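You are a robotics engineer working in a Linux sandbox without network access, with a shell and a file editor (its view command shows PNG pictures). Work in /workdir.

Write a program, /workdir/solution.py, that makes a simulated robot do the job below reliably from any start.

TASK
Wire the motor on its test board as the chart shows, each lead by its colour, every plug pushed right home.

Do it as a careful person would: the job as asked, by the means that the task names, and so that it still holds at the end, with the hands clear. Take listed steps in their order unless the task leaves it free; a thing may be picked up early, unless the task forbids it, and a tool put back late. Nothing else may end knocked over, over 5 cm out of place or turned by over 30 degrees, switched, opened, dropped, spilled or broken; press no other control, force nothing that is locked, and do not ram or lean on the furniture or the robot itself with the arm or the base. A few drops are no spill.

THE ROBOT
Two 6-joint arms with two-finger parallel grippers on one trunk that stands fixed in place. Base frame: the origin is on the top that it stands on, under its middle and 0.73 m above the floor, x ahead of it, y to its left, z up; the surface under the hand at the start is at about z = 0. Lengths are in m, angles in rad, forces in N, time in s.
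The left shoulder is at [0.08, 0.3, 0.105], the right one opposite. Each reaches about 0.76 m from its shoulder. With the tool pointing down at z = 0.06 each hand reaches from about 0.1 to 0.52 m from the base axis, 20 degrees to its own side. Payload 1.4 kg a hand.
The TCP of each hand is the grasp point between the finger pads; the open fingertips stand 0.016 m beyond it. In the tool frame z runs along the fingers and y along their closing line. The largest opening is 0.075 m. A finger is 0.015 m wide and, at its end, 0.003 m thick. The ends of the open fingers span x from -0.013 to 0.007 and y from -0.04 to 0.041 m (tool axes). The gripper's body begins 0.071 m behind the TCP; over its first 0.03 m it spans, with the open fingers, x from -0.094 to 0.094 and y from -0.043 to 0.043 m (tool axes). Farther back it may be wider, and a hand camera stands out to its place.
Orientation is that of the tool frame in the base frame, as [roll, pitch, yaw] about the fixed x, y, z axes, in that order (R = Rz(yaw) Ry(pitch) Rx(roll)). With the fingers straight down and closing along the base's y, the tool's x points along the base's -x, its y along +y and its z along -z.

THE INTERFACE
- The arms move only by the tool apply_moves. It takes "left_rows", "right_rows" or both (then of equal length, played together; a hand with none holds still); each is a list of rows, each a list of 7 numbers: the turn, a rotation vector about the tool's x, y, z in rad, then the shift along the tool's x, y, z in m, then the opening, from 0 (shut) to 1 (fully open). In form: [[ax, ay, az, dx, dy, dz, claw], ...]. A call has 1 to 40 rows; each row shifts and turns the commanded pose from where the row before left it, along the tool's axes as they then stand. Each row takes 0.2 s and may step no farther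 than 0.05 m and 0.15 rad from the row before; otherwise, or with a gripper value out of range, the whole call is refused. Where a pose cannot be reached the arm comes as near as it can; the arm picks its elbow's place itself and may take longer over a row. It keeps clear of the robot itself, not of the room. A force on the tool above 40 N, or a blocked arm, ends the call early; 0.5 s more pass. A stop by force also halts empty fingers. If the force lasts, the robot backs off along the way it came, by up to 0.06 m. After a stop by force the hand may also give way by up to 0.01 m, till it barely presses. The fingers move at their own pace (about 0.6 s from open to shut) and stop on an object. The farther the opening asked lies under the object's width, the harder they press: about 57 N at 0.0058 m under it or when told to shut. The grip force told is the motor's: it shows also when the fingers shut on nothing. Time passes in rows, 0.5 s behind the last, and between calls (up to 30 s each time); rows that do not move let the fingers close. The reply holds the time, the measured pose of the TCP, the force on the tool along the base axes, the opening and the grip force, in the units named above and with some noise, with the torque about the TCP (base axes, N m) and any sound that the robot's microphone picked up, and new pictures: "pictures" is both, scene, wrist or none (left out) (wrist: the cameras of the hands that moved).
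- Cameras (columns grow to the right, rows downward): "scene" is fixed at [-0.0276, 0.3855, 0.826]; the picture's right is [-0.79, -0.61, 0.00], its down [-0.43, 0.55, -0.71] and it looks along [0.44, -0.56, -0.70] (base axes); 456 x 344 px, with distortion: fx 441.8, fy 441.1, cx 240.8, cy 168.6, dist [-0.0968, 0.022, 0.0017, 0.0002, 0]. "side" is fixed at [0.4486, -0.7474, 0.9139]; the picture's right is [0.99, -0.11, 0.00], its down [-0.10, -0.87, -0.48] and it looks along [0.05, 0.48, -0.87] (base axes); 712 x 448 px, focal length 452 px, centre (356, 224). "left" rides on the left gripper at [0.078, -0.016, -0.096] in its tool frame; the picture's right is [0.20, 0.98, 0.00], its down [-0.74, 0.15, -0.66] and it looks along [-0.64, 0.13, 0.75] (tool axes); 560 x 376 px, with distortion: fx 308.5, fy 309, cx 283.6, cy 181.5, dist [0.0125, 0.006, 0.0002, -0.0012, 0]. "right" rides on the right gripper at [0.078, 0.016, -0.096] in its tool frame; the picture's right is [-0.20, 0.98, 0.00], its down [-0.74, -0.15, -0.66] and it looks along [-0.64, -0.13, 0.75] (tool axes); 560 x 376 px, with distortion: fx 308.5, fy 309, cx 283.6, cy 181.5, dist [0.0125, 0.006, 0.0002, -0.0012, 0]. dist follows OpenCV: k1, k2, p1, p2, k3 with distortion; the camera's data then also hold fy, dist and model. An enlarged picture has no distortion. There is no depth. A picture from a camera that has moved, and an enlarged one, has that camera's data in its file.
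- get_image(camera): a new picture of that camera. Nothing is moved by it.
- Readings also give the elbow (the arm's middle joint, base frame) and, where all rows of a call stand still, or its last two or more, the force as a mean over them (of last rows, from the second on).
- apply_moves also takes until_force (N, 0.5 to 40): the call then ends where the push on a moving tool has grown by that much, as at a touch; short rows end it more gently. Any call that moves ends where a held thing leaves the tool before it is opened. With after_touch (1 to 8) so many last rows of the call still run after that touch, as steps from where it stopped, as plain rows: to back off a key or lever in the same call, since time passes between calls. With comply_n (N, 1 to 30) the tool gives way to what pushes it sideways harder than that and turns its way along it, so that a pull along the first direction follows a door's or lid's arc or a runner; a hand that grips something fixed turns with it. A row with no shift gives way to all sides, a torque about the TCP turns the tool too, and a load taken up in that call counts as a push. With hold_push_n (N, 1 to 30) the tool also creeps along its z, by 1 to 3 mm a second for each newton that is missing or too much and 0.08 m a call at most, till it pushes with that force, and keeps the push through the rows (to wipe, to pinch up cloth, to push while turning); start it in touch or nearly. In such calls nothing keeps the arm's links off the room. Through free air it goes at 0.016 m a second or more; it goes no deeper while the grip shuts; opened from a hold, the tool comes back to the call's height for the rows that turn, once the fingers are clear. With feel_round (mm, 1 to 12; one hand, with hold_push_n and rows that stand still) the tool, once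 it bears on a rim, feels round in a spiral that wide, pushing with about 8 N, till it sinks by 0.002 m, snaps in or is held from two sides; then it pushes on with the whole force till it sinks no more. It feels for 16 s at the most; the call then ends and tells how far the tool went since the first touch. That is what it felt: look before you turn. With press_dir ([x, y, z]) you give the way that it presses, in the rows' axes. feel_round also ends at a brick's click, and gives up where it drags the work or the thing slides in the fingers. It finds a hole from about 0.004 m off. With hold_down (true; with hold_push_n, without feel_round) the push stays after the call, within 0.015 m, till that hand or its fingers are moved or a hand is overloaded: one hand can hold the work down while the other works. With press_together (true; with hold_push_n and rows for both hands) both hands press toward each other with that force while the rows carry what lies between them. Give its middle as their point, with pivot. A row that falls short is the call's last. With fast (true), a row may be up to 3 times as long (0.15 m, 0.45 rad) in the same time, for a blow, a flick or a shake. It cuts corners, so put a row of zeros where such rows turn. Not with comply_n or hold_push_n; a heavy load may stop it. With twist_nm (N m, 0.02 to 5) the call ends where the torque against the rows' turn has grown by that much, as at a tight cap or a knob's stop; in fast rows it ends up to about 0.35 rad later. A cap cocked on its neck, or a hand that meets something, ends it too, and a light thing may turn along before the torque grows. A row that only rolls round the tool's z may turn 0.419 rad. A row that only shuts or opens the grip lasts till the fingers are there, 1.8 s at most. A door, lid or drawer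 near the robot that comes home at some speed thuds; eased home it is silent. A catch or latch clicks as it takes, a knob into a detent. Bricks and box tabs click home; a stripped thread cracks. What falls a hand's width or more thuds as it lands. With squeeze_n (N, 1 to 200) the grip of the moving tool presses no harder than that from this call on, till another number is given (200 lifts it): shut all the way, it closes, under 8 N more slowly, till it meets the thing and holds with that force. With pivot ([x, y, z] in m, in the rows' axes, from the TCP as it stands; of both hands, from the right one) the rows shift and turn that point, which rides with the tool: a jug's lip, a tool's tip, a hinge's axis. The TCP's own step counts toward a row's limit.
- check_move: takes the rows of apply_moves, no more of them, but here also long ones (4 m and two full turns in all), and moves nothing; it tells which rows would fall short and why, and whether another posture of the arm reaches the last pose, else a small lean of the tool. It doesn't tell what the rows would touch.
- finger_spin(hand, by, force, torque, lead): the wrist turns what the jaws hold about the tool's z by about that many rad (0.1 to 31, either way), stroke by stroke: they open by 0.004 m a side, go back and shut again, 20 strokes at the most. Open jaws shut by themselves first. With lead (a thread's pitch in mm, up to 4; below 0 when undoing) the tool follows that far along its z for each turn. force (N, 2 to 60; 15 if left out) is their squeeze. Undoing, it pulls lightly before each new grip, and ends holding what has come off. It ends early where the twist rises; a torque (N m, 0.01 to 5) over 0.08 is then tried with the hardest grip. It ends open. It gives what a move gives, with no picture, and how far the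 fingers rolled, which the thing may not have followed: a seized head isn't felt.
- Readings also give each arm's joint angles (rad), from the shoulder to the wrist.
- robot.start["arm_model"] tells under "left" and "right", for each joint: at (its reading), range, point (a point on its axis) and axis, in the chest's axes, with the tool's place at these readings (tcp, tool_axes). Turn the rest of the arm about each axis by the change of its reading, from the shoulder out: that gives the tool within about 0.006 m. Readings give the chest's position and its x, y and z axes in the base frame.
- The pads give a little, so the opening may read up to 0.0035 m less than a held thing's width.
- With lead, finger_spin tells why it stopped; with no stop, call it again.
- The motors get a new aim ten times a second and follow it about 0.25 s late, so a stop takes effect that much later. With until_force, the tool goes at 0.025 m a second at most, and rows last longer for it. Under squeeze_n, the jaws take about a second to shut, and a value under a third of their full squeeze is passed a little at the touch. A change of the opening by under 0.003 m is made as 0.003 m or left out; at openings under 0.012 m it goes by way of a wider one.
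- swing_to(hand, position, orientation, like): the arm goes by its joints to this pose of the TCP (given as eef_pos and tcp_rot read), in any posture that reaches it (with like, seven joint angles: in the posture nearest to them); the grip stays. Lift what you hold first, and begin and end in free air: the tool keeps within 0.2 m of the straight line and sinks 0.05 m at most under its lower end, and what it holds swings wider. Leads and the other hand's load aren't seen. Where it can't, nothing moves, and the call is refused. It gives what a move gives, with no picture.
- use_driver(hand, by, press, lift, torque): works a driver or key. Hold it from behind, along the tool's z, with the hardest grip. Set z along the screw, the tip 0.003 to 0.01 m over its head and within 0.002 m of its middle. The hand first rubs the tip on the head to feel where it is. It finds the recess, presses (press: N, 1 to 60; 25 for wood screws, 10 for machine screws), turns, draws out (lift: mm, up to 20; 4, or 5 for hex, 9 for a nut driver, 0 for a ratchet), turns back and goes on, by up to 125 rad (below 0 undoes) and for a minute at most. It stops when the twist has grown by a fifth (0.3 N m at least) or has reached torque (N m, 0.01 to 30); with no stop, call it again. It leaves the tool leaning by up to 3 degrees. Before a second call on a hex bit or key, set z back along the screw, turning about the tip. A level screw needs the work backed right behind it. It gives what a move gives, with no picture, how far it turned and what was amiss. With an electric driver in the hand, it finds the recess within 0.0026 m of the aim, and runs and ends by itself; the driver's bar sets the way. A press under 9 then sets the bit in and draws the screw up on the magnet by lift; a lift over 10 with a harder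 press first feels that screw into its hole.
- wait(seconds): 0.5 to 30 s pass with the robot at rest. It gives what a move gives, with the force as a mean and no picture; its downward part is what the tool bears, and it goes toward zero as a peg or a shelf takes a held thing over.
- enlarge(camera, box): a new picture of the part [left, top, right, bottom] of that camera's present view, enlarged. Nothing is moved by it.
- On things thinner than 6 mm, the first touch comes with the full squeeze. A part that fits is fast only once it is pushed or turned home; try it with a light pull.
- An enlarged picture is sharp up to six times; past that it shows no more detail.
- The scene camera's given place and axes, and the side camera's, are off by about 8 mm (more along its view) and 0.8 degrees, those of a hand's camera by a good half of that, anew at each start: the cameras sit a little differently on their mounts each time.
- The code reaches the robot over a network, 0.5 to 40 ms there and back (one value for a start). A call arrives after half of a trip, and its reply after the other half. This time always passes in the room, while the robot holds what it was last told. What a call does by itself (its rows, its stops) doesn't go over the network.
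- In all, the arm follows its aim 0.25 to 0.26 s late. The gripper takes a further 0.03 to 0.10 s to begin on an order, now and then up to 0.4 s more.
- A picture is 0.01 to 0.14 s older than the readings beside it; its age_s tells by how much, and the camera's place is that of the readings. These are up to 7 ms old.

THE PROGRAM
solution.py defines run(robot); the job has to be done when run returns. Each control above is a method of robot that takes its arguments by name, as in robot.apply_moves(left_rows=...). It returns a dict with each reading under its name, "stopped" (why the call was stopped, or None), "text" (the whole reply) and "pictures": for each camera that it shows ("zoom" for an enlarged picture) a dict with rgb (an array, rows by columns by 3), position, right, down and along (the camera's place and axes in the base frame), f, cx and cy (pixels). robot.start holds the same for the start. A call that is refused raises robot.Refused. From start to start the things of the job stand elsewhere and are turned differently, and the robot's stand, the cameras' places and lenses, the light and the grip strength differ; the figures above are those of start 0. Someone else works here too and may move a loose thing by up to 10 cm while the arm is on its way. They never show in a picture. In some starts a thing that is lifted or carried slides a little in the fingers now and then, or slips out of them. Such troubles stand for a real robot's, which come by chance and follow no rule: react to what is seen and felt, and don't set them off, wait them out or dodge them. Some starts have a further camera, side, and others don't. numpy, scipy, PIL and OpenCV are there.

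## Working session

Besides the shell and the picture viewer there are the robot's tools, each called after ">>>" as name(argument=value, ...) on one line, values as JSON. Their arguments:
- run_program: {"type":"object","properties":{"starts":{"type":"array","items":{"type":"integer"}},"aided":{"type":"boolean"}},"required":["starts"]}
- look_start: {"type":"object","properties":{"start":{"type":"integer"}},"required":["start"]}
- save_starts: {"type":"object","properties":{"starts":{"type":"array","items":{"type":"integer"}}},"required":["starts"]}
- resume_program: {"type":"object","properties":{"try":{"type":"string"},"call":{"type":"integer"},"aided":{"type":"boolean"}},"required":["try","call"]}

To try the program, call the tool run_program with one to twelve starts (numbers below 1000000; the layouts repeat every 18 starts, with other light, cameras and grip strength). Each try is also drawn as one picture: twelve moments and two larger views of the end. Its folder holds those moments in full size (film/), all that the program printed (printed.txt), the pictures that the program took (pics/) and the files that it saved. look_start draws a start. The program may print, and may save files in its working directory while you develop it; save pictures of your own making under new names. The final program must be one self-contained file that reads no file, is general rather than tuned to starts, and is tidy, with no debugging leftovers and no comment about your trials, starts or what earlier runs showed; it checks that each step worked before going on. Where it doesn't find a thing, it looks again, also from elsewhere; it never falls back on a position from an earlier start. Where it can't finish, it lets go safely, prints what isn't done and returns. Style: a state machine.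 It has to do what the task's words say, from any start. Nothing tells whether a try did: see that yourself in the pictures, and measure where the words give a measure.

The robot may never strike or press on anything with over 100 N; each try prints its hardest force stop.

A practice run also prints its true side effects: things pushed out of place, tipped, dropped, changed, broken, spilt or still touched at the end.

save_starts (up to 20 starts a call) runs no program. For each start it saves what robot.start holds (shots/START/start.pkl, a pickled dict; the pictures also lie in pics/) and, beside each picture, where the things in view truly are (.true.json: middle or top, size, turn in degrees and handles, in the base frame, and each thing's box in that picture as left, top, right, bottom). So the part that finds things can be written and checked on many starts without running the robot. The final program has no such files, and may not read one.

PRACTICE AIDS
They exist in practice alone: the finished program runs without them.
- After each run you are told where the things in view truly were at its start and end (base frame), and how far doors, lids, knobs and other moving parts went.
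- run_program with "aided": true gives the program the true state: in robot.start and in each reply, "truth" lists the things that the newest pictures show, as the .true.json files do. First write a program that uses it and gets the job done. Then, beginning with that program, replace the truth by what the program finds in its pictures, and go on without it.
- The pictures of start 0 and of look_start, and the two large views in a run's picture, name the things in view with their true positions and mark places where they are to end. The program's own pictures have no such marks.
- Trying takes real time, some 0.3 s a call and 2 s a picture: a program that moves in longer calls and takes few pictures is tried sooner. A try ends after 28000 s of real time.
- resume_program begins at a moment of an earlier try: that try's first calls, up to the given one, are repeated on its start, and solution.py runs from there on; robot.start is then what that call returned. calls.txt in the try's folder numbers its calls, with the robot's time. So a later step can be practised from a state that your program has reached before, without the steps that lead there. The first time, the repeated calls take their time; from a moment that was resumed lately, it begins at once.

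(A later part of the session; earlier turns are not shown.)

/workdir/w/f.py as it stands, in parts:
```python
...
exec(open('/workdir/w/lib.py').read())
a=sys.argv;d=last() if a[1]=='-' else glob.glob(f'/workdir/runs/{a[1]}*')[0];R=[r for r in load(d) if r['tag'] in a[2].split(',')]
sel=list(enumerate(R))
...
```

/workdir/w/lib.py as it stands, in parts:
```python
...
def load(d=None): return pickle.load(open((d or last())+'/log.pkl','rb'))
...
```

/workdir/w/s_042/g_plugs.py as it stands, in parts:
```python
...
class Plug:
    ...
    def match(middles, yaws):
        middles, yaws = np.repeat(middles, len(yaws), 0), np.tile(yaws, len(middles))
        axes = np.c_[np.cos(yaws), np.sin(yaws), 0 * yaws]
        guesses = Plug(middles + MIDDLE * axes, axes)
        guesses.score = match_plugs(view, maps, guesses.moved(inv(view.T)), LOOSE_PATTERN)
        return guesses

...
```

```bash
cd /workdir; awk '/call 8[0-9][0-9]$/{f=1} /call 1006$/{f=0} f' runs/042_start1/log.txt | cut -c1-200; echo ....; awk '/call 184[0-9]$/{f=1} f' runs/042_start1/log.txt | cut -c1-170 | grep -v "lying\|gap\|pull"
```

```text
hoist green E call 820
  spot [ 0.28 -0.12  0.  ]
hover green E call 843
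  plugging left 1.55 40
  held [14.44   0.145 40.238] [38.736 -0.251] 0.88
  joint [14.447  0.001 40.079] [38.492 -0.138] 0.9
aim green E call 849
  board [-0.117 -0.385  1.235] [-0.361  0.348  0.058] 8 8 7 5 8 10 10 10 10 10
  aimed 0.5 [-0.   0.4 -2.1 -0.2 -0.3  0.1]
enter green E call 856
  entry [-0.4  1.6 -1.1] [-0.9  0.8  1.2] [-1.3  0.4  1.3] [-1.4  0.6  1.3] [0.2 0.7 2.2] N [ 0.2  0.7  2.2 -0.3 -0.9  0.2]
  board [-0.624  1.089 -1.216] [0.272 0.765 0.239] 8 8 6 5 8 9 10 10 10 10
  held [14.641  0.196 40.169] [39.755  0.041] 0.8
  joint [14.076  0.197 41.095] [39.565  0.016] 0.85
  MISS [-2.299 -1.47   1.053] [-2.83  -1.324  2.234]
aim green E call 873
  board [0.338 0.167 1.192] [-0.318  0.376  0.199] 8 8 9 5 8 10 10 10 10 10
  aimed 0.5 [-0.   0.3 -2.8 -0.1 -0.4  0. ]
enter green E call 884
  entry [-1.   0.6  1.7] [-1.1  0.6  4.9] [ 0.7  0.9 10.5] N [ 0.7  0.9 10.5 -0.5 -0.2  0.5]
press green E call 890
  press 15:15.0/10.6 18:15.6/11.7 21:16.6/13.6 24:21.2/13.1* 27:21.5/18.8 [ 3.9 -1.1 21.5 -1.4 -1.1  0.9]
release green E call 902
  board [-0.33  -0.652  1.082] [-0.419  0.421 -0.01 ] 8 8 10 4 8 8 9 10 10 10
  out E 0.1 0.72
choose green E call 910
seek green PE call 910
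plan green PE call 913
  plan left [ 0.237 -0.123  0.006] -23 1.53 -1 [ 0.  0. -5.] 52
approach green PE call 913
  lying True [-0.563  0.726 -0.   ] 2 1.57 fit [-1.118 -3.289 -1.31 ] [  1.169 -14.324] 0.72
pick green PE call 917
  lying True [1.535 3.246 1.31 ] -1 1.54 fit [-0.657 -2.247 -0.179] [  1.486 -14.626] 0.74
  gap 0.019944720902680336 [0.795 0.208 4.814]
  grip 0.0106 [-2.58   1.97   4.913] -80
rear green PE call 932
lay green PE call 932
  laid [ 0.12  -0.15   0.006] 10
choose green PE call 940
seek green PE call 940
plan green PE call 943
  plan left [ 0.115 -0.17   0.006] -111 1.64 1 [0. 0. 5.] 9
approach green PE call 943
  lying True [-1.107  2.874  0.   ] 9 1.76 fit [-2.174  0.357  5.707] [ -0.039 -12.9  ] 0.6
pick green PE call 947
  lying True [ 3.723 -0.347 -5.707] 0 1.76 fit [-3.029  0.41   6.579] [  0.151 -12.47 ] 0.56
  gap 0.028 [-1.555 -1.364  5.505]
  grip 0.0106 [-2.382 -3.739  4.202] 78
rear green PE call 960
  site [ 0.126 -0.107  0.028] 90 [60.512 17.   ]
  wall [ 1.1 -0.8]
  arc 3.3:43+17/27 2.3:33+17/31 1.8:23+17/34 1.5:15+17/34
  held [20.082  0.217 35.662] [38.208  0.427] 1.05
hover green PE call 985
  plugging left inf None
relay green PE call 985
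  hold ('PE',) left 9 1.99
hover green Z2 call 985
  plugging left 1.64 50
  held [19.479  0.488 37.288] [40.53  -0.053] 0.93
  joint [19.918  0.343 36.171] [38.946  0.129] 0.98
aim green Z2 call 993
  board [0.07  0.347 1.089] [-0.176  0.485  0.144] 4 5 0 8 8 8 8 10 10 10
  aimed 0.5 [ 0.3  0.1 -3.6 -0.1 -0.   0.1]
enter green Z2 call 998
  entry [ 0.6 -0.1  2.4] [-0.1 -0.4  2.5] [1.  0.3 2.6] [2.  0.  9.9] N [ 2.   0.   9.9 -0.2 -0.4 -0.1]
....
choose white Z2 call 1846
seek green PE call 1846
plan green PE call 1849
TROUBLE the green plug is out of reach
choose green PE call 1850
seek green PE call 1850
plan green PE call 1853
TROUBLE the green plug is out of reach
choose green PE call 1854
seek green PE call 1854
plan green PE call 1878
TROUBLE the green plug is out of reach
unplug green PE call 1879
  hold ('E',) left 29 1.21
  board [-0.219 -0.342  1.125] [-0.268  0.259 -0.06 ] 8 8 10 8 8 7 2 6 4 0
  out E -0.1 0.73
  regripped 0.0106 [ 0.7 -0.   0.9 -0.1 -0.1 -0. ]
hoist green E call 1919
  spot [ 0.3  -0.12  0.  ]
hover green E call 1944
  plugging left 1.21 50
  held [13.142  0.383 43.638] [28.822 -0.03 ] 0.98
aim green E call 1950
  board [-0.561 -0.269  1.099] [-0.253  0.286 -0.058] 8 8 10 8 8 10 4 6 8 2
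  aimed 0.7 [ 0.3  0.1 -2.3 -0.7 -0.5  0. ]
enter green E call 1957
  entry [ 0.2 -0.   0.4] [-1.4 -0.7  3.9] [-0.  -0.5 11. ] N [-0.  -0.5 11.  -0.6 -0.3 -0.9]
press green E call 1963
  press 15:12.6/12.0 18:13.0/11.3 21:15.0/15.7 24:20.1/16.1* 27:20.7/17.3 [ 2.9 -2.7 20.7 -1.  -1.8 -1.5]
release green E call 1975
  board [-0.222 -0.366  1.147] [-0.306  0.252 -0.059] 8 8 10 8 8 7 4 6 8 0
  out E -0.3 0.79
choose green E call 1983
seek green PE call 1983
plan green PE call 1986
  plan left [ 0.228 -0.094  0.006] 39 1.66 -1 [ 0.  0. -5.] 35
approach green PE call 1986
pick green PE call 1990
  grip 0.0106 [-2.123  0.586  7.443] -93
rear green PE call 2003
lay green PE call 2003
  laid [ 0.24  -0.12   0.006] 0
choose green PE call 2011
seek green PE call 2011
plan green PE call 2014
  plan left [ 0.24  -0.111  0.006] -57 1.58 1 [ 0.  0. -5.] 0
approach green PE call 2014
pick green PE call 2018
  grip 0.0107 [-1.435 -4.321  8.725] 88
rear green PE call 2035
  site [ 0.156 -0.089  0.028] -154 [66.    21.586]
  wall [-2.1  2.1]
  arc 3.3:49+21/27 2.3:32+21/28 1.5:20+17/35 1.5:13+17/35
  held [14.086  0.196 44.557] [31.611 -0.072] 0.98
hover green PE call 2060
  plugging left inf None
relay green PE call 2060
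  hold ('PE',) left 9 1.99
TROUBLE the plug is held askew
lay green PE call 2061
  laid [ 0.24  -0.12   0.006] 0
choose green PE call 2070
seek green PE call 2070
plan green PE call 2073
  plan left [ 0.258 -0.094  0.006] -79 1.55 1 [ 0.  0. -5.] 0
approach green PE call 2073
pick green PE call 2077
  grip 0.0106 [-2.769 -4.142  7.4  ] 86
rear green PE call 2092
  site [ 0.156 -0.089  0.028] -154 [66.    20.486]
  wall [-1.5  2.2]
  arc 3.3:53+20/29 2.5:42+21/30 1.7:38+18/35 2.2:32+18/36 2.2:14+16/31
  held [16.155  0.202 42.021] [32.539  0.047] 0.97
hover green PE call 2119
  plugging left inf None
relay green PE call 2119
  hold ('PE',) left 9 1.99
TROUBLE the plug is held askew
lay green PE call 2120
  laid [ 0.24  -0.12   0.006] 0
choose green PE call 2129
seek green PE call 2129
plan green PE call 2132
  plan left [ 0.241 -0.103  0.006] -98 1.65 1 [ 0.  0. -5.] 0
approach green PE call 2132
pick green PE call 2136
  grip 0.0106 [-2.691 -2.485  6.793] 87
rear green PE call 2151
  site [ 0.156 -0.089  0.028] -154 [66.   20.68]
  wall [-1.8  1.5]
  arc 3.3:48+20/26 2.3:32+20/30 1.5:27+18/35 1.6:18+17/36 1.5:12+17/34
  held [15.43   0.154 41.842] [32.31  -0.099] 1.0
hover green PE call 2180
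  plugging left inf None
relay green PE call 2180
  hold ('PE',) left 9 1.99
TROUBLE the plug is held askew
lay green PE call 2181
  laid [ 0.24  -0.12   0.006] 0
choose green PE call 2190
seek green PE call 2190
plan green PE call 2193
  plan left [ 0.247 -0.104  0.006] -93 1.72 1 [ 0.  0. -5.] 0
approach green PE call 2193
pick green PE call 2197
  grip 0.0107 [-4.972 -1.792  6.399] 85
rear green PE call 2210
  site [ 0.156 -0.089  0.028] -154 [66.    18.534]
  wall [-1.2  0.7]
  arc 3.3:47+18/27 2.3:37+19/34 1.8:30+18/33 1.7:16+17/35 1.5:10+17/35
  held [13.322  0.187 40.319] [31.157  0.041] 0.96
hover green PE call 2235
  plugging left inf None
relay green PE call 2235
  hold ('PE',) left 9 1.99
TROUBLE the plug is held askew
lay green PE call 2236
  laid [ 0.24  -0.12   0.006] 0
choose green PE call 2244
seek green PE call 2244
plan green PE call 2247
  plan left [ 0.236 -0.116  0.006] -110 1.63 1 [ 0.  0. -5.] 0
approach green PE call 2247
pick green PE call 2251
  grip 0.0107 [-0.536 -0.551  5.862] 87
rear green PE call 2264
  site [ 0.156 -0.089  0.028] -154 [66.    20.757]
  wall [-3.8  3.3]
  arc 3.3:45+20/25 2.3:24+19/25 1.5:13+17/34
  held [13.32   0.134 44.736] [27.562 -0.096] 0.98
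hover green PE call 2287
  plugging left 2.06 -70
  held [13.383  0.28  44.604] [27.707  0.103] 0.99
  joint [13.384  0.231 44.614] [27.62   0.043] 1.0
aim green PE call 2295
  board [0.736 0.622 0.643] [ 0.506 -0.38   0.141] 8 6 10 5 6 4 0 0 0 0
  aimed 0.8 [ 0.2  0.5 -4.4 -0.2 -0.1  0.2]
enter green PE call 2304
  entry [0.  0.6 2.7] [0.4 0.  6. ] N [ 1.3 -0.2 11.1 -0.2  0.1  0.3]
press green PE call 2310
  press 15:11.8/6.0 18:12.8/9.3 21:13.6/12.5 24:14.4/12.8 27:14.9/15.5 30:19.2/16.5* 33:19.4/20.1 [ 2.5 -2.  19.4 -0.5 -0.6  0.5]
release green PE call 2326
  why left hand would fall short: row 26, 27, 28, 29, 30, 31, 32, 34, 35, 36, 37, 38, 39, 40 (row 26: the arm would meet the robot's body; short by 0.002 m and 0.052 rad;
  why left hand would fall short: row 1, 2, 4, 5, 6, 7, 8, 9, 10, 11, 12, 13, 14, 15, 16, 17, 18, 19, 20, 21, 22, 23, 24, 25, 26, 27, 28, 29, 30, 31, 32 (row 1: the arm w
  why every row is in reach
  ASTRAY 2336
  board [-3.355  0.688  1.649] [ 0.364  0.654 -0.306] 5 8 8 0 0 2 0 0 0 0
  out PE 0.4 0.3
choose green PE call 2340
inspect green PE call 2340
  board [-3.872  0.106  1.814] [-0.093  0.571 -0.367] 5 8 8 0 0 2 0 0 0 0
  out L 0.4 0.37
  out N 0.2 0.58
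  out PE 0.4 0.29
  out U1 4.0 -0.0
choose green None call 2345
inspect green None call 2345
  board [-3.885  0.1    1.808] [-0.094  0.562 -0.378] 5 8 8 0 0 2 0 0 0 0
  out L 0.4 0.37
  out PE 0.4 0.29
  out U1 -2.0 -0.0
choose green None call 2349
inspect green None call 2349
  board [-3.83   0.057  1.832] [-0.107  0.575 -0.358] 5 8 8 0 0 2 0 0 0 0
  out L 0.4 0.36
  out PE 0.3 0.29
  out U1 4.0 -0.0
choose green None call 2353
inspect green None call 2353
  why left hand would fall short: row 4, 5, 6, 7, 8, 9, 10, 11, 12, 13, 15, 16, 17 (row 4: the arm would meet the robot's body; short by 0.006 m and 0.07 rad; another pos
  ASTRAY 2356
  board [-1.983 -1.242 -0.323] [ 0.433  0.051 -0.365] 0 1 2 0 7 8 6 6 6 6
  out U2 0.1 0.71
  out E 1.1 0.64
  out Z2 1.9 0.6
choose green None call 2360
reseat white Z2 call 2360
  hold ('Z2',) left 29 1.21
  board [0.284 0.459 0.763] [-0.136  0.467  0.074] 5 8 4 8 8 8 4 6 8 2
  out Z2 0.5 0.56
  regripped 0.0106 [-0.5 -0.9  0.4 -0.1  0.5  0.1]
press white Z2 call 2376
  press 15:18.3/12.6 18:18.5/16.8 21:19.0/18.6 24:21.4/19.6 27:22.9/22.6 30:23.2/24.3 33:23.4/27.6 36:23.6/30.6 [ 5.3 -4.3 23.6 -0.8 -0.7  0.4]
release white Z2 call 2394
  board [-0.467 -0.457  1.377] [-0.211  0.352 -0.076] 5 8 8 8 8 8 4 6 8 2
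  out Z2 0.3 0.56
choose white Z2 call 2402
inspect white Z2 call 2402
  board [1.021 0.575 1.114] [-0.323  0.133  0.15 ] 0 0 0 0 0 0 8 6 8 6
  out Z1 -0.0 0.65
  out Z2 0.7 0.58
  out C1 -0.2 0.5
  out C2 0.2 0.54
choose white None call 2409
inspect white None call 2409
finish white None call 2409
cpu 239.368956286
```

```bash
cd /workdir/w; python3 f.py 042_start1 film 3 0.75 27,28,29,30,32,33,34,35,36,58,59,62
```

```text
Traceback (most recent call last):
  File "/workdir/w/f.py", line 6, in <module>
    sel=[sel[int(i)] for i in a[5].split(',') if i] if ',' in a[5] else sel[int(a[5]):][:int(a[6]) if len(a)>6 else 99]
         ~~~^^^^^^^^
IndexError: list index out of range
```

View /workdir/w/a.png

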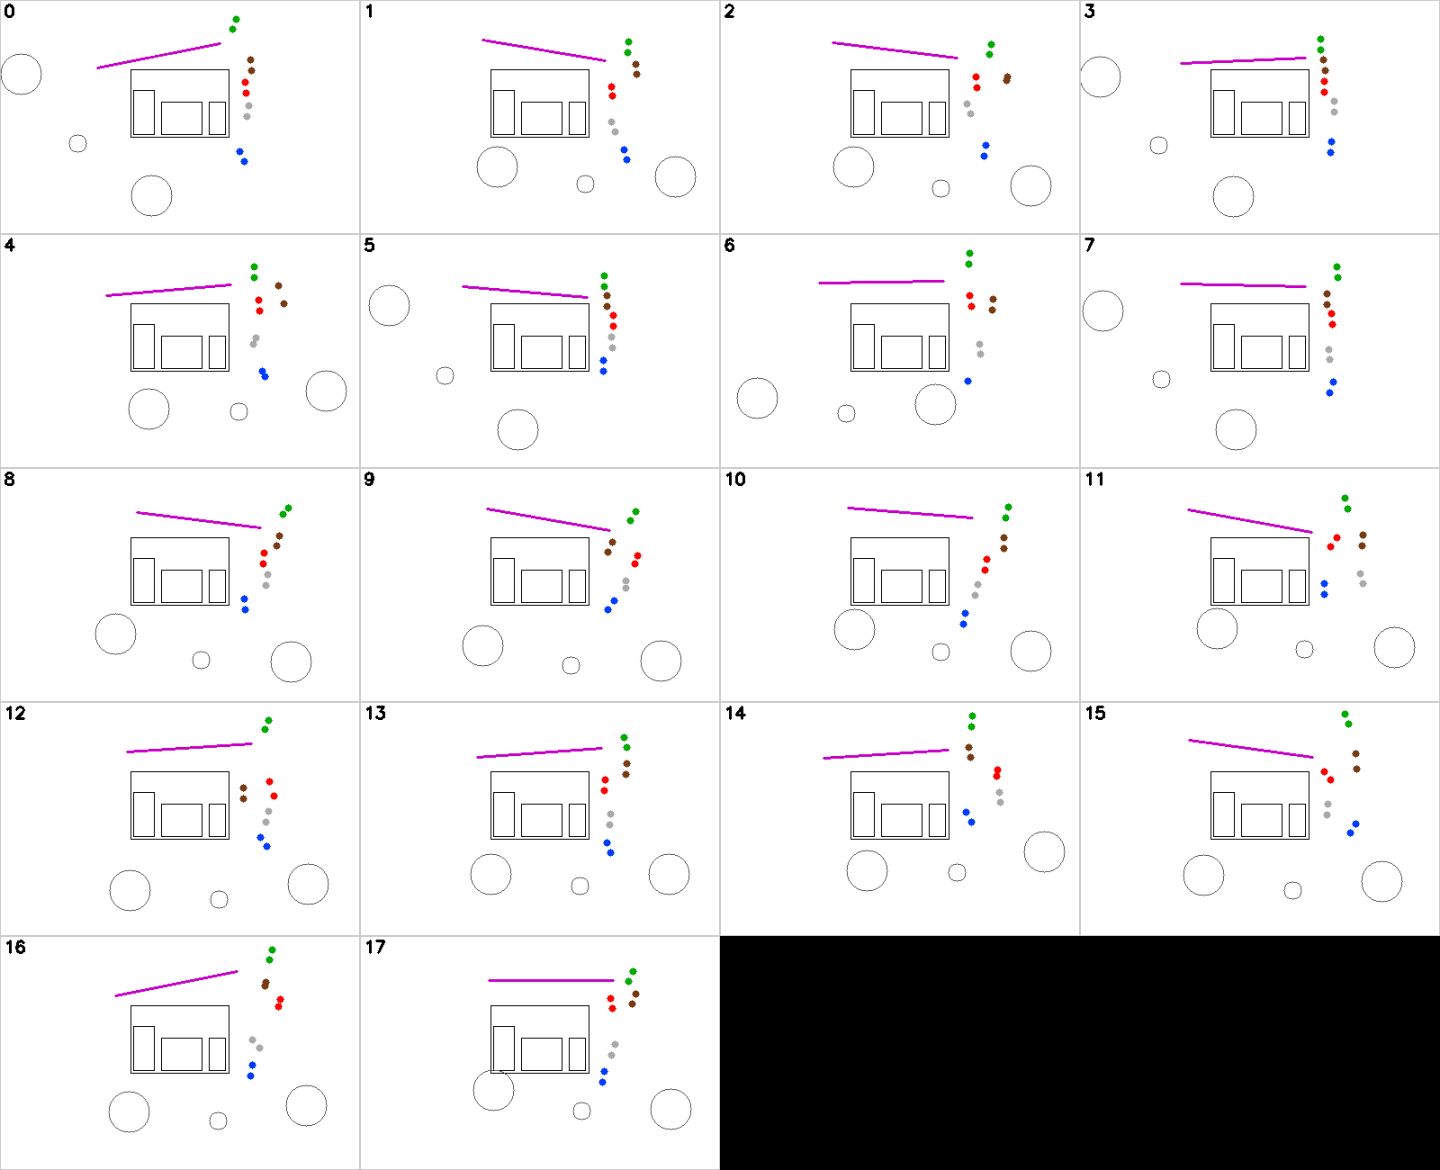

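```bash
cd /workdir/w; sed -i "s|glob.glob(f'/workdir/runs/{a\[1\]}\*')\[0\]|sorted(glob.glob(f'/workdir/runs/{a[1]}*'))[0]|" f.py; python3 f.py 042_start1 film 3 0.75 27,28,29,30,32,33,34,35,36,58,59,62
```

```text
/workdir/runs/042_start1 84
```

View /workdir/w/a.png

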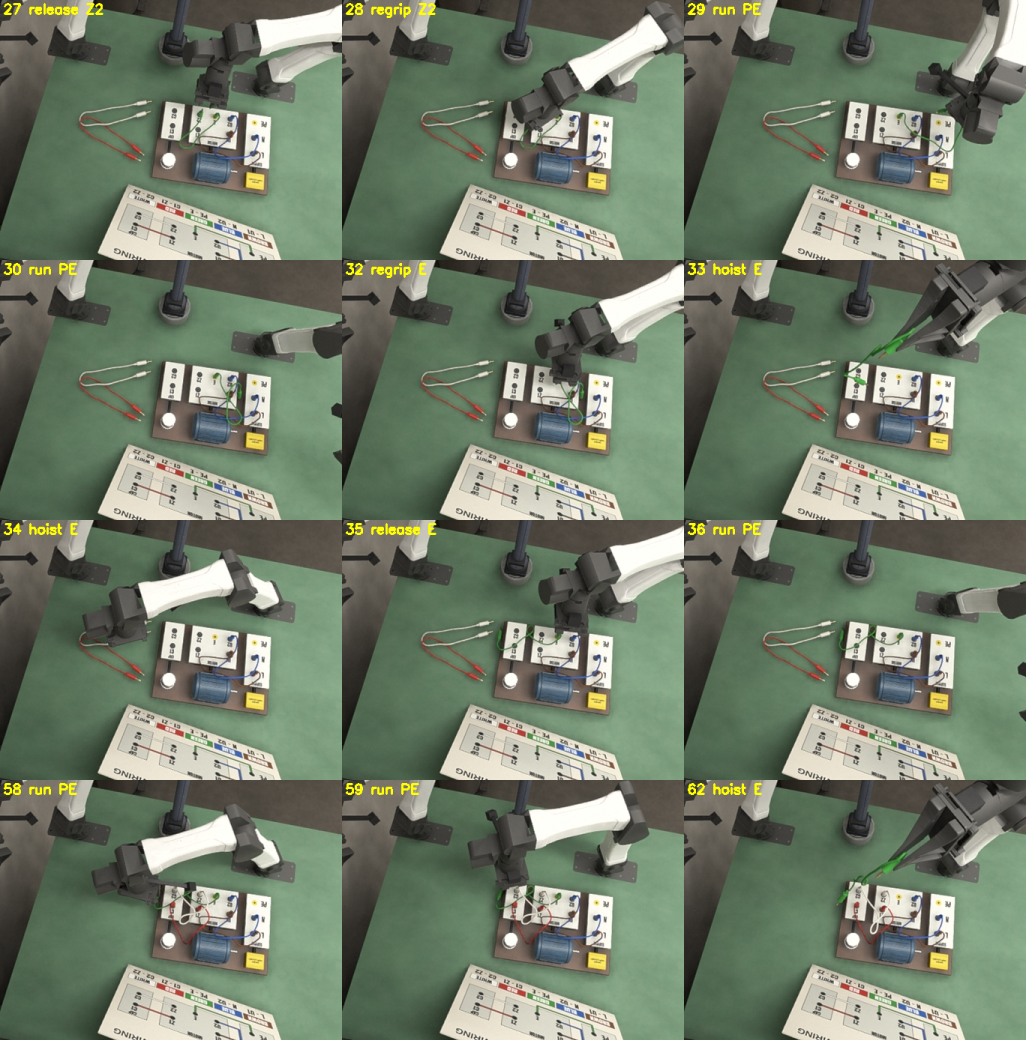

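```bash
cd /workdir/w; cat c2.py; sed -i "s|glob.glob(\(f'[^']*'\))\[0\]|sorted(glob.glob(\1))[0]|" c2.py; python3 c2.py 042_start1 1046 1066 | cut -c1-260
```

```text
exec(open('/workdir/w/lib.py').read())
d=glob.glob(f'/workdir/runs/{sys.argv[1]}*')[0]
C,A=pickle.load(open(d+'/calls.pkl','rb'));R=load(d);B=R[[i for i,r in enumerate(R) if 'B' in r][-1]]['B']
for lo,hi in np.reshape([int(x) for x in sys.argv[2:]],(-1,2)):
  for n,name,k,odd,r in C:
    if lo<=n<=hi:
        h='left' if 'left_rows' in k or k.get('hand')=='left' else 'right'
        T=inv(B)@frame(Rot.from_euler('xyz',r[h+'_tcp_rot']).as_matrix(),r[h+'_eef_pos'])
        print(n,k.get(h+'_rows',name),k.get('squeeze_n',''),(ap(T,GRIP_POINT)*1000).round(1),deg(np.arcsin(-T[2,0])).round(1),(np.array(r[h+'_contact_force'])@B[:3,:3]).round(),r[h+'_finger_gap'],r[h+'_gripper_force'],' '.join(odd)[:60])
  print()
1046 3  [ 60.4 -78.   75.4] 10.0 [ 1. -0. -8.] 0.0106 55.3 
1048 3  [ 60.6 -77.9  75.6] 10.0 [-0.  0. -9.] 0.0106 54.7 
1050 3  [ 60.3 -77.7  77. ] 10.3 [ 0. -1. -9.] 0.0106 54.5 
1052 3  [ 70.8 -71.   96.5] 14.4 [-1.  1.  0.] 0.001 55.0 
1054 5  [ 70.5 -71.3  94.5] 14.3 [-0.  1.  4.] 0.001 54.7 
1056 5  [ 65.4 -71.8  96.7] 10.4 [ 1.  1. -5.] 0.001 54.7 
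1057 swing_to  [ 67.1 -71.1  96.6] 10.9 [0. 0. 0.] 0.001 54.7 
1059 7  [ 65.9 -70.3 158.1] 11.1 [-1. -0. -2.] 0.0006 54.7 
1061 6  [ 59.8 -33.4 254.6] 25.4 [ 1. -1. -0.] 0.0006 55.1 
1063 22  [-106.6  -74.7  149.4] 9.3 [1. 0. 1.] 0.0006 55.1 
1065 5 200 [-107.3  -75.8  149.3] 9.2 [-0.  1.  1.] 0.0275 0.1 
```

```bash
cd /workdir; awk '/call 48[0-9]$/{f=1} /call 9[0-9][0-9]$/{f=0} f' runs/042_start11/log.txt | cut -c1-200 | grep -v "lying\|gap"; echo ....; awk '/call 10[5-9][0-9]$/{f=1} /call 13[0-9][0-9]$/{f=0} f' runs/042_start11/log.txt | cut -c1-200 | grep -v "lying\|gap"
```

```text
....
plan green PE call 1053
  plan left [ 0.153 -0.207  0.006] -48 1.53 1 [-12. -10.   0.] 103
approach green PE call 1053
pick green PE call 1057
  grip 0.0105 [-4.076  5.749 11.597] 97
rear green PE call 1072
  site [ 0.138 -0.107  0.028] 103 [66.    31.199]
  wall [-1.7  1. ]
  arc 3.3:48+31/27 2.3:31+31/31 1.5:17+24/32 1.5:12+17/34
  held [16.693 -0.015 44.66 ] [34.53   0.061] 1.04
hover green PE call 1099
  plugging left inf None
relay green PE call 1099
  hold ('PE',) left 4 2.29
hover green C2 call 1099
  plugging left 0.63 10
  held [15.82   0.214 46.799] [36.508 -0.263] 0.99
  joint [16.119  0.129 46.089] [35.933 -0.269] 1.01
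aim green C2 call 1105
  board [1.085 0.362 0.545] [-0.218  0.039  0.2  ] 0 0 0 0 0 0 8 0 10 6
  aimed 0.8 [ 0.6 -0.3 -3.5 -0.1 -0.1  0.2]
enter green C2 call 1116
  entry [-0.4  0.3  3.3] [-0.  -0.6 11. ] N [-0.  -0.6 11.  -0.7 -0.3 -0.4]
press green C2 call 1120
  press 15:13.9/13.1 18:16.8/16.0 21:22.0/16.5* 24:23.4/18.1 [-0.1 -6.5 23.4 -2.2 -0.6 -0.6]
release green C2 call 1130
  board [-0.213 -0.319  0.839] [-0.318  0.072  0.015] 0 0 0 0 0 0 6 0 10 6
  out C2 0.3 0.71
choose green C2 call 1138
move_over green C2 call 1138
  hold ('C2', 'PE') left 9 2.86
  board [ 0.288  1.21  -0.752] [ 0.056  0.352 -0.009] 0 0 0 0 0 2 10 10 9 5
  out C2 0.5 0.62
  regripped 0.0108 [-0.5  2.1 -0.2  0.5  0.2 -0.3]
  pull 6 [ 0.1  2.8 15.8  0.6  0.2 -0.2]
  pull 9 [ 0.3  3.  15.6  0.6  0.2 -0.2]
  pull 12 [ 0.3  3.1 15.4  0.7  0.1 -0.2]
  pull 15 [ 0.6  3.4 15.2  0.8  0.1 -0.3]
  pull 18 [ 0.5  3.3 14.9  0.8  0.1 -0.3]
  pull 21 [ 0.4  3.5 13.   1.2  0.2 -0.4]
  pull 24 [ -8.8  19.5 -12.8   6.1   3.   -0.3]
hover green PE call 1172
  plugging left 1.27 50
  held [ 8.173 -0.551 47.093] [18.279 -2.109] 0.84
aim green PE call 1180
  board [0.557 0.667 0.805] [ 0.418 -0.249 -0.127] 2 4 10 6 0 0 0 0 0 0
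  aimed 0.7 [-0.3 -0.5 -2.4  0.1  0.3 -0.4]
enter green PE call 1185
  entry [-0.1  0.3 -0.1] [0.  0.  0.5] [0.  0.1 0.5] [0.3 0.  0.3] [0.6 0.3 0.5] N [ 0.6  0.3  0.5 -0.9 -0.8 -0.2]
  board [ 0.251  0.442 -0.045] [ 0.345  0.251 -0.286] 4 5 10 4 2 0 0 0 0 0
  held [ 4.797  0.339 48.387] [9.693 0.086] 0.8
  joint [ 6.991 -0.096 50.826] [21.21 -2.11] 0.74
  MISS [-1.316  0.385  3.218] [ 0.329  0.061 -0.11 ]
aim green PE call 1203
  board [0.235 0.832 1.056] [ 0.207 -0.085 -0.031] 2 4 10 4 0 0 0 0 0 0
  aimed 0.6 [-0.1  0.1 -3.5 -0.5  0.2 -0.5]
enter green PE call 1210
  entry [ 0.3 -0.6  3.4] [0.8 0.4 6.5] N [ 0.8  0.4  6.5  0.3 -0.3  0.5]
press green PE call 1214
  why left hand would fall short: row 1 (row 1: the arm would meet the robot's body; short by 0.004 m and 0.017 rad; no clear posture reaches the last pose from here; it does with the tool turned by [
  ASTRAY 1221
  why left hand would fall short: row 5, 6 (row 5: the arm would meet the robot's body; short by 0.007 m and 0.035 rad; no clear posture reaches the last pose from here; it does with the tool turned b
  ASTRAY 1225
  why left hand would fall short: row 5, 6 (row 5: the arm would meet the robot's body; short by 0.008 m and 0.035 rad; no clear posture reaches the last pose from here; it does with the tool turned b
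  ASTRAY 1229
  why left hand would fall short: row 5, 6, 7 (row 5: the arm would meet the robot's body; short by 0.007 m and 0.035 rad; no clear posture reaches the last pose from here; it does with the tool turne
  ASTRAY 1233
  why left hand would fall short: row 4, 5, 6, 7 (row 4: the arm would meet the robot's body; short by 0.004 m and 0.017 rad; no clear posture reaches the last pose from here; it does with the tool tu
  ASTRAY 1237
  why left hand would fall short: row 5, 6, 7, 8 (row 5: the arm would meet the robot's body; short by 0.008 m and 0.035 rad; no clear posture reaches the last pose from here)
  ASTRAY 1241
  press 15:8.0/12.0 18:8.1/12.9 21:8.2/12.8 24:8.2/14.5 27:8.2/13.8 30:8.2/12.2 33:8.2/11.8 36:8.2/12.9 [ 1.9 -0.1  8.2  0.1 -0.9  0.2]
  pull 6 [ 0.2  0.1  6.5  0.2 -0.4  0.1]
  pull 9 [-1.1  0.9  3.9  0.3 -0.1  0.4]
  pull 12 [-3.9 -0.2  1.6  0.2  0.7  0.2]
  held [ 5.07   0.243 47.57 ] [9.182 0.038] 0.81
aim green PE call 1260
  board [-0.063  0.88   0.436] [ 0.281  0.091 -0.168] 4 6 10 4 0 0 0 0 0 0
  aimed 0.7 [ 0.2  0.  -4.4  0.1 -0.3  0. ]
enter green PE call 1265
  entry [-0.5 -0.8  2.6] [-0.1 -1.1  8.2] N [-0.1 -1.1  8.2 -0.1 -0.  -0.1]
press green PE call 1269
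  press 15:10.2/7.6 18:11.0/11.2 21:12.1/12.3 24:16.6/12.2* 27:16.6/14.5 [ 0.7 -2.3 16.6 -0.2 -0.6 -0.5]
release green PE call 1281
  board [0.01  0.381 0.703] [ 0.223 -0.139 -0.181] 2 2 8 4 0 0 0 0 0 0
  out PE -0.6 0.67
choose green PE call 1289
seek red C1 call 1289
plan red C1 call 1292
  plan left [0.232 0.087 0.006] 127 1.53 1 [ 0.  0. -5.] 0
approach red C1 call 1292
pick red C1 call 1296
  grip 0.0105 [-1.052  4.473  9.06 ] 86
```

```bash
cd /workdir; cat > w/g.py <<'E'
import sys,glob,re
d=sorted(glob.glob(f'/workdir/runs/{sys.argv[1]}*'))[0];rg=list(zip(*[iter(map(int,sys.argv[2:]))]*2));c=0
for l in open(d+'/log.txt'):
    m=re.search(r' call (\d+)$',l)
    if m:c=int(m.group(1))
    if any(a<=c<=b for a,b in rg) and not re.match(r'  (lying|gap|pull)|choose|approach|pick|aim |plan |enter|press ',l):print(l.rstrip()[:190])
E
python3 w/g.py 042_start11 170 300 440 520 640 900; sed -n 1,50p s/g_plugs.py; grep -n "GRIP_POINT =\|GRIP_POINT," s/a_geo.py s/b_view.py
```

```text
seek brown L call 177
  plan left [-0.263  0.004  0.006] 172 1.58 1 [ 0.  0. -5.] 0
  grip 0.0105 [-1.2    2.986  5.564] 74
rear brown L call 200
  site [ 0.156 -0.089  0.028] -167 [56.777 17.   ]
  wall [-77.1  -7.4]
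  arc 3.3:11+13/21
  held [26.003  2.383 31.206] [49.133  2.392] 0.8
hover brown L call 232
  plugging left 1.72 40
  held [36.806  0.304  7.414] [86.184  0.098] 0.86
  joint [26.315  2.517 30.379] [47.978  2.712] 0.72
  board [ 0.346 -1.901  0.843] [ 0.186 -0.161 -0.081] 10 9 0 0 0 0 0 0 0 0
TROUBLE a move was stopped: stopped in row 21 (left hand): the force on the tool passed its limit at 44 N (the readings are from after the stop); the commanded pose is now the measured one
lay brown L call 244
  laid [-0.24   0.06   0.006] 0
locate brown L call 255
  located [1.077 0.805 0.925] -0.1 8 10 6 8 10 10 10 10 10 10
seek brown L call 258
  plan left [-0.198  0.075  0.006] 20 1.53 1 [ 0.  0. -5.] 0
  grip 0.0105 [-3.32  -2.814  9.971] 84
rear brown L call 295
  site [ 0.156 -0.089  0.028] -167 [66.    18.426]
  wall [-0.3  3.8]
  arc 3.3:44+17/23 2.3:18+15/23 1.5:9+16/31
  held [11.811  0.12  45.014] [27.726 -0.232] 0.96
hover blue U2 call 456
  plugging left 1.2 60
  held [13.732  0.132 45.398] [31.558 -0.331] 0.94
  joint [13.54   0.099 45.748] [31.83  -0.362] 0.98
  board [-0.568 -0.552  0.693] [-0.188  0.123  0.015] 5 6 10 8 10 10 10 0 0 0
  aimed 0.8 [-0.2  0.4 -4.  -0.3 -0.2  0.4]
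  entry [-0.7 -0.4  3.2] [ 0.6 -0.9  5.9] N [ 1.  -1.7 10.5 -0.2 -0.1 -0.5]
  press 15:11.1/8.3 18:11.7/10.5 21:13.0/13.9 24:13.7/15.0 27:13.9/18.3 30:15.7/16.0 33:18.4/19.0* 36:19.6/20.8 [ 3.7 -6.5 19.6 -1.3 -0.9 -1.1]
release blue U2 call 495
  board [-0.556  0.35   0.858] [0.018 0.118 0.034] 8 6 10 8 6 6 10 0 0 0
  out U2 0.2 0.73
seek blue N call 503
TROUBLE no clear way
seek blue N call 504
TROUBLE no clear way
seek blue N call 505
TROUBLE no clear way
unplug blue N call 506
  hold ('U2',) left 29 1.21
  board [-0.063 -0.332  0.546] [-0.07   0.042  0.08 ] 4 6 10 8 4 6 10 0 0 0
  out U2 0.3 0.74
  regripped 0.0105 [-0.3  0.3 -1.1  0.6  0.4  0.2]
seek blue N call 645
  plan left [-0.257  0.071  0.006] 177 1.58 1 [ 0.  0. -5.] 0
  grip 0.0105 [-0.431  2.064  9.323] 87
rear blue N call 667
  site [ 0.114 -0.107  0.028] 90 [66.    20.572]
  wall [-1.1  0.4]
  arc 3.3:48+21/26 2.3:28+19/28 1.5:16+17/32
  held [18.728  0.384 43.835] [36.334  0.04 ] 1.03
hover blue N call 693
  plugging left 1.17 -60
  held [19.754  0.29  42.976] [37.719 -0.043] 0.98
  joint [19.362  0.266 42.424] [35.095  0.111] 1.01
  board [0.793 0.707 0.934] [ 0.242 -0.116  0.348] 6 6 8 8 8 2 7 4 7 7
  aimed 0.7 [ 0.3  0.1 -2.2  0.1 -0.8  0.3]
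  entry [ 0.1 -0.5  1.6] [-0.   0.5  4.3] [ 0.8 -1.1 10.4] N [ 0.8 -1.1 10.4  0.2 -0.9  0.5]
TROUBLE a move was stopped: stopped in row 3 (left hand): the force on the tool passed its limit at 40 N (the readings are from after the stop); the commanded pose is now the measured one
lay blue N call 729
  laid [-0.24   0.03   0.006] 0
locate blue N call 738
  located [ 0.818 -0.292  1.17 ] -0.2 6 7 10 2 8 10 10 10 10 10
seek blue N call 741
  plan left [-0.234  0.035  0.006] -68 1.5 1 [ 0.  0. -5.] 0
  grip 0.0108 [-3.289 -1.714  8.552] 86
rear blue N call 761
  site [ 0.114 -0.107  0.028] 90 [66.    19.584]
  wall [-2.8 -0.4]
  arc 3.3:54+20/27 2.5:37+19/27 1.5:33+19/33 1.8:27+18/35 1.9:17+18/34 1.5:17+17/34 2.2:10+17/34
  held [12.825  0.236 42.747] [33.654  0.021] 1.02
hover blue N call 794
  plugging left 1.47 -50
  held [14.108  0.104 41.211] [34.727 -0.249] 0.87
  joint [13.511  0.009 41.428] [32.941 -0.323] 0.84
  board [1.116 1.328 1.074] [ 0.257 -0.223  0.147] 8 8 10 8 8 5 10 10 8 9
  aimed 0.7 [ 0.1  0.1 -2.2  0.2 -1.   0. ]
  entry [0.4 0.4 2.4] [ 0.3 -0.2  2.4] [0.2 0.2 3.5] [ 1.2 -0.6 10.1] N [ 1.2 -0.6 10.1 -0.4 -0.5  0.8]
  press 15:11.9/11.0 18:12.7/12.8 21:13.1/15.5 24:13.9/18.7 27:15.5/20.6 30:17.7/21.5 33:18.6/23.6 36:18.7/27.2* [ 5.5 -1.  18.7 -0.5 -1.9  0.9]
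release blue N call 835
  board [0.878 0.888 1.047] [ 0.172 -0.248  0.149] 6 5 0 8 7 4 8 10 3 10
  out N 3.8 0.67
reseat blue N call 843
  hold ('N',) left 29 1.09
  board [0.837 0.595 0.689] [ 0.249 -0.128 -0.141] 6 4 3 8 7 5 9 10 3 10
  out N 4.2 0.67
  regripped 0.0105 [-1.9  1.3 -0.5  1.1  0.2  0.4]
TROUBLE a move was stopped: stopped in row 3 (left hand): the force on the tool passed its limit at 40 N (the readings are from after the stop); the commanded pose is now the measured one
drop blue N call 872
locate blue N call 876
  located [1.165 1.435 0.473] 0.2 6 2 2 8 8 4 8 10 2 10
reseat blue N call 877
  hold ('N',) left 29 1.09
  board [0.837 1.494 1.068] [ 0.207 -0.154  0.127] 6 0 5 8 8 5 10 10 3 10
  out N 0.7 0.69
  regripped 0.0105 [-0.5  0.1  1.  -0.1 -0.   0. ]
  press 15:19.3/15.4 18:19.4/18.9 21:19.7/21.1 24:21.3/22.9 27:21.4/26.1 30:21.6/29.8 33:21.8/33.1 36:21.8/33.2 [ 4.5 -1.2 21.8 -0.4 -0.9 -0.1]


# --------------------------------------------------------------- the plugs
# The plug's side, from the pin's tip to the cable: how far back, and the radius there.
PROFILE = np.array([(0, 1), (2.5, 1.9), (16.8, 1.9), (16.8, 5.5), (17.3, 6), (44.7, 6), (46.8, 4.5), (46.8, 3.8), (54.8, 2.6)]) / 1000
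PIN_RADIUS, PIN_LENGTH, BODY_RADIUS, MIDDLE = .002, .0168, .006, .0315


def spots(along, across, outline=0):
    return np.array([(a, b, 0, outline) for a in along for b in across]) / 1000


# What a plug looks like: whether gold or its own colour is meant, marks as plug_points takes them, and a weight.
LOOSE_PATTERN = [(False, spots([20, 24, 28, 32, 36, 40, 43], [-4, 0, 4]), 1.), (False, spots([50, 53, 57, 61], [0]), .4),
                 (True, spots([3, 6, 9], [0]), .4), (False, spots([21, 28, 35, 42], [-8.5, 8.5]), -.6),
                 (False, spots([12, 14], [-4.5, 4.5], 4.5), -.6), (False, spots([51, 55], [-5.5, 5.5], -3), -.4)]
HELD_PATTERN = [(False, spots([20, 23, 26, 32], [-4.5, 0, 4.5]), 1.), (True, spots([-3, -6], [0]), -.7), (True, spots([2, 5, 8], [0]), .3),
                (False, spots([17.5], [-3, 3], 4), .4), (False, spots([15], [-4, 4], 4.5), -.5), (False, spots([20, 23, 26], [-7.5, 7.5]), -.5)]


class Plug:
    """A plug by its pin's tip and its direction toward that tip."""

    def __init__(self, tip, axis, score=0.):
        self.tip, self.axis, self.score = np.asarray(tip, float), unit(axis), score

    def at(self, back):
        return self.tip - np.multiply.outer(back, self.axis)

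    def moved(self, T):
        return Plug(ap(T, self.tip), self.axis @ T[:3, :3].T, self.score)


def plug_points(tip, axis, marks):
    """Points of plugs seen from the origin. A mark is: back from the tip, across the view, toward the camera, toward the tip's outline."""
    across = unit(np.cross(axis, tip))[..., None, :]
    tip, axis = tip[..., None, :], axis[..., None, :]
    middle = tip - marks[:, :1] * axis
    away = np.sign((middle * axis).sum(-1, keepdims=True))
    return middle + marks[:, 1:2] * across + (marks[:, 2:3] + away * marks[:, 3:]) * np.cross(axis, across)


def plug_edges(profile=PROFILE):
    """Marks on the plug's outline and ridges, each with a second one a little way along its edge."""
    tip, nose, root, front, shoulder, taper, rear, cone, end = profile
    pairs = []
    for a, b, count in ((nose, root, 5), (shoulder, taper, 14), (cone, end, 4)):
        pairs += [[(*(a + (t + dt) * (b - a)) * [1, side], 0, 0) for dt in (0, .02)] for t in np.linspace(.12, .85, count) for side in (-1, 1)]
    for (s, r), angles in ((front, (22, 35, 45, 55, 62, 118, 125, 135, 145, 158)), (tip, (60, 75, 90, 105, 120))):
        pairs += [[(s, r * np.cos(a), 0, r * np.sin(a)) for a in rad([b, b + 3])] for b in angles]
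```

```bash
cd /workdir/w; python3 c2.py 042_start11 200 216 704 728 812 840 850 900 | cut -c1-150; grep -n "GRIP_POINT *=\|GRIP_POINT, *[A-Z_]* *=\|STIFFNESS *=" ../s/*.py
```

```text
202 17  [-14.7   4.5 243.5] 23.0 [-1.  1. -5.] 0.0105 51.3 
203 swing_to  [-15.7   3.8 243.2] 22.7 [-1.  1. -2.] 0.0105 51.5 
205 14  [ 99.4 -57.7  78.9] -2.7 [-15.  10.   2.] 0.0105 50.9 
206 swing_to  [ 92.5 -53.1  80.6] -3.9 [-1.  2.  0.] 0.0105 51.4 
208 12  [ 94.9 -58.8  56.8] -2.8 [-12.   9.  11.] 0.0105 51.1 
209 swing_to  [ 88.8 -54.3  58.5] -3.9 [-1.  1.  1.] 0.0105 50.9 
211 6  [ 98.4 -58.   63.1] -2.2 [-16.  10.   2.] 0.0105 50.7 
212 swing_to  [ 91.4 -53.8  64.5] -3.6 [-0.  1.  0.] 0.0105 50.8 
214 6  [ 99.6 -57.3  65. ] -2.1 [-15.   9.   2.] 0.0105 50.7 
215 swing_to  [ 92.2 -53.9  66.4] -3.6 [-2.  0.  1.] 0.0105 51.1 

704 7  [-106.4  -44.1   94.2] 35.6 [-0.  0.  0.] 0.0105 50.8 
706 3  [-104.8  -44.1   92.9] 35.5 [-0. -0.  1.] 0.0105 51.2 
708 2  [-105.5  -44.    92.3] 35.4 [-1.  0. -0.] 0.0105 51.2 
710 6  [-106.1  -44.3   88.3] 35.9 [1. 0. 1.] 0.0105 51.3 
712 3  [-105.2  -44.1   85.8] 35.9 [-1. -1.  4.] 0.0105 50.3 
714 4  [-106.6  -44.4   79.7] 35.5 [1. 1. 6.] 0.0105 51.3 
716 4  [-107.1  -44.9   77.8] 35.4 [ 2. -0. 12.] 0.0105 50.7 
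718 3  [-106.6  -45.1   76.8] 35.3 [-1.  1. 14.] 0.0105 50.7 
720 3  [-107.1  -45.6   76.1] 35.3 [ 0.  1. 16.] 0.0105 51.0 
722 3  [-106.7  -46.    74.3] 35.2 [ 2.  1. 16.] 0.0105 51.1 
724 3  [-106.6  -46.3   73.6] 35.2 [-0.  0. 21.] 0.0105 50.9 
726 3  [-106.4  -47.7   72.2] 35.0 [ 1.  1. 22.] 0.0105 51.1 
728 3  [-105.5  -44.7   74.9] 35.7 [-2. -1.  6.] 0.0105 51.1 

813 3  [-109.   -46.3   82.3] 33.0 [1. 1. 2.] 0.0105 50.8 
815 3  [-108.6  -46.1   81.3] 33.0 [ 0. -2.  4.] 0.0105 50.9 
817 5  [-109.3  -46.8   74.8] 32.4 [0. 0. 6.] 0.0105 51.1 
819 4  [-109.5  -47.5   73. ] 32.1 [ 0.  0. 11.] 0.0105 51.0 
821 3  [-109.6  -47.8   72.3] 32.0 [ 1.  0. 13.] 0.0105 51.1 
823 3  [-109.7  -47.9   71.9] 31.9 [-1.  0. 16.] 0.0105 51.3 
825 3  [-110.3  -48.3   71.1] 31.8 [ 1.  0. 19.] 0.0105 51.1 
827 3  [-110.1  -49.7   69.6] 31.7 [ 1.  1. 21.] 0.0105 50.8 
829 3  [-109.9  -50.2   67.5] 31.5 [-0.  0. 22.] 0.0105 50.9 
831 3  [-110.1  -50.5   66.6] 31.4 [-1.  0. 24.] 0.0105 51.0 
833 3  [-110.   -50.3   66.5] 31.4 [ 1.  0. 27.] 0.0105 51.2 
835 12  [-109.2  -46.2   72. ] 32.7 [ 1.  0. -4.] 0.0105 50.4 
836 5 200 [-109.4  -45.7   73.9] 32.6 [ 0. -0. -2.] 0.0275 0.0 
838 8  [-114.7  -46.7  125.4] 33.1 [ 1. -0. -0.] 0.0275 0.1 

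851 5  [-105.5  -46.2   75.3] 28.5 [1. 1. 1.] 0.0316 0.2 
853 3  [-105.5  -44.9   74.6] 29.0 [1. 0. 1.] 0.0316 0.0 
854 5 200 [-104.9  -43.2   74.7] 29.6 [ 0. -1.  4.] 0.0105 51.7 
857 6  [-106.   -44.4   71.9] 28.9 [-0.  0. 16.] 0.0105 50.8 
859 3  [-105.9  -44.    71.4] 29.0 [-1. -1. 20.] 0.0105 51.1 
861 3  [-106.1  -44.7   70.6] 28.9 [ 0.  1. 21.] 0.0105 50.8 
863 3  [-106.   -45.9   68.5] 28.7 [ 1. -0. 22.] 0.0105 50.9 
865 3  [-106.1  -45.7   68.9] 28.7 [ 1. -1. 26.] 0.0105 50.9 
867 3  [-105.7  -46.1   68.5] 28.7 [-1. -1. 29.] 0.0105 51.0 
869 3  [-106.   -46.2   68.4] 28.6 [ 0. -1. 32.] 0.0105 51.4 
871 3  [-104.2  -43.4   70.5] 29.6 [-1. -0.  5.] 0.0105 50.9 
873 swing_to  [-103.9  -43.    71.1] 29.8 [-0. -1.  2.] 0.0105 50.7 
874 5 200 [-103.8  -43.6   70.4] 29.6 [-1. -0.  0.] 0.0275 0.0 
876 9  [-109.1  -46.4  118.5] 29.6 [ 0. -1. -1.] 0.0275 0.1 
879 7  [-104.6  -45.1  170.7] 28.5 [-1. -1. -0.] 0.0324 0.0 
881 9  [-107.1  -46.   111.7] 28.5 [-0. -0.  1.] 0.0324 0.1 
885 5  [-106.9  -45.    70.1] 28.5 [0. 1. 0.] 0.0324 0.1 
886 5 200 [-107.2  -44.6   70. ] 28.6 [ 2.  0. -1.] 0.0105 51.3 
889 6  [-108.4  -45.8   67.8] 28.3 [ 1. -0. 15.] 0.0105 51.1 
891 3  [-108.   -46.1   67.7] 28.3 [ 0. -0. 19.] 0.0105 51.1 
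893 3  [-108.4  -46.8   67.4] 28.2 [ 1. -0. 21.] 0.0105 50.9 
895 3  [-108.4  -47.8   65.9] 28.0 [ 1.  0. 23.] 0.0105 51.2 
897 3  [-108.4  -48.    65.8] 28.0 [ 0.  0. 26.] 0.0105 51.7 
899 3  [-108.3  -48.7   65.6] 27.9 [ 0.  0. 30.] 0.0105 51.1 

../s/a_geo.py:82:STIFFNESS = np.array([80., 80., 80., 15., 10., 10.])
../s/g_plugs.py:180:GRIP_POINT = np.array([-.003, 0, .01])
```

```bash
cd /workdir/w; python3 - <<'E'
import pickle
R=pickle.load(open('../runs/042_start11/log.pkl','rb'))
print([r['text'] for r in R if r['tag']=='film'])
print([(i,r['tag'],r['socket']) for i,r in enumerate([r for r in R if r['tag'] in('wall','held','seated')])])
E
```

```text
['0 pick U1', '1 lay U1', '2 pick U1', '3 hoist U1', '4 hoist U1', '5 release U1', '6 pick L', '7 run L', '8 lay L', '9 pick L', '10 release L', '11 pick U2', '12 hoist U2', '13 hoist U2', '14 release U2', '15 run N', '16 run N', '17 run N', '18 regrip U2', '19 hoist U2', '20 hoist U2', '21 release U2', '22 pick N', '23 lay N', '24 pick N', '25 run N', '26 lay N', '27 pick N', '28 release N', '29 regrip N', '30 run N', '31 regrip N', '32 release N', '33 pick E', '34 hoist E', '35 hoist E', '36 release E', '37 pick PE', '38 release C2', '39 regrip C2', '40 release PE', '41 pick C1', '42 hoist C1', '43 hoist C1', '44 release C1', '45 pick Z1', '46 release Z1', '47 pick C2', '48 hoist C2', '49 hoist C2', '50 release C2', '51 pick Z2', '52 lay Z2', '53 pick Z2', '54 release Z2', '55 finish None']
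[(0, 'wall', 'U1'), (1, 'held', 'U1'), (2, 'held', 'U1'), (3, 'seated', 'U1'), (4, 'wall', 'L'), (5, 'held', 'L'), (6, 'held', 'L'), (7, 'wall', 'L'), (8, 'held', 'L'), (9, 'held', 'L'), (10, 'seated', 'L'), (11, 'wall', 'U2'), (12, 'held', 'U2'), (13, 'held', 'U2'), (14, 'seated', 'U2'), (15, 'seated', 'U2'), (16, 'held', 'U2'), (17, 'seated', 'U2'), (18, 'wall', 'N'), (19, 'held', 'N'), (20, 'held', 'N'), (21, 'wall', 'N'), (22, 'held', 'N'), (23, 'held', 'N'), (24, 'seated', 'N'), (25, 'seated', 'N'), (26, 'seated', 'N'), (27, 'seated', 'N'), (28, 'wall', 'E'), (29, 'held', 'E'), (30, 'held', 'E'), (31, 'seated', 'E'), (32, 'wall', 'PE'), (33, 'held', 'PE'), (34, 'held', 'C2'), (35, 'seated', 'C2'), (36, 'seated', 'C2'), (37, 'held', 'PE'), (38, 'held', 'PE'), (39, 'held', 'PE'), (40, 'seated', 'PE'), (41, 'wall', 'C1'), (42, 'held', 'C1'), (43, 'held', 'C1'), (44, 'seated', 'C1'), (45, 'wall', 'Z1'), (46, 'held', 'Z1'), (47, 'held', 'Z1'), (48, 'seated', 'Z1'), (49, 'wall', 'C2'), (50, 'held', 'C2'), (51, 'held', 'C2'), (52, 'held', 'C2'), (53, 'seated', 'C2'), (54, 'wall', 'Z2'), (55, 'held', 'Z2'), (56, 'held', 'Z2'), (57, 'seated', 'Z2'), (58, 'seated', None), (59, 'seated', None), (60, 'seated', None), (61, 'seated', None), (62, 'seated', None), (63, 'seated', None), (64, 'seated', None), (65, 'seated', None), (66, 'seated', None), (67, 'seated', None)]
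```

```bash
cd /workdir/w; python3 f.py 042_start11 film 3 0.8 4,5,6,7,8,15; cp a.png b.png; python3 f.py 042_start11 wall,held,seated 3 0.6 4,5,6,24,25,27
```

```text
/workdir/runs/042_start11 56
/workdir/runs/042_start11 68
```

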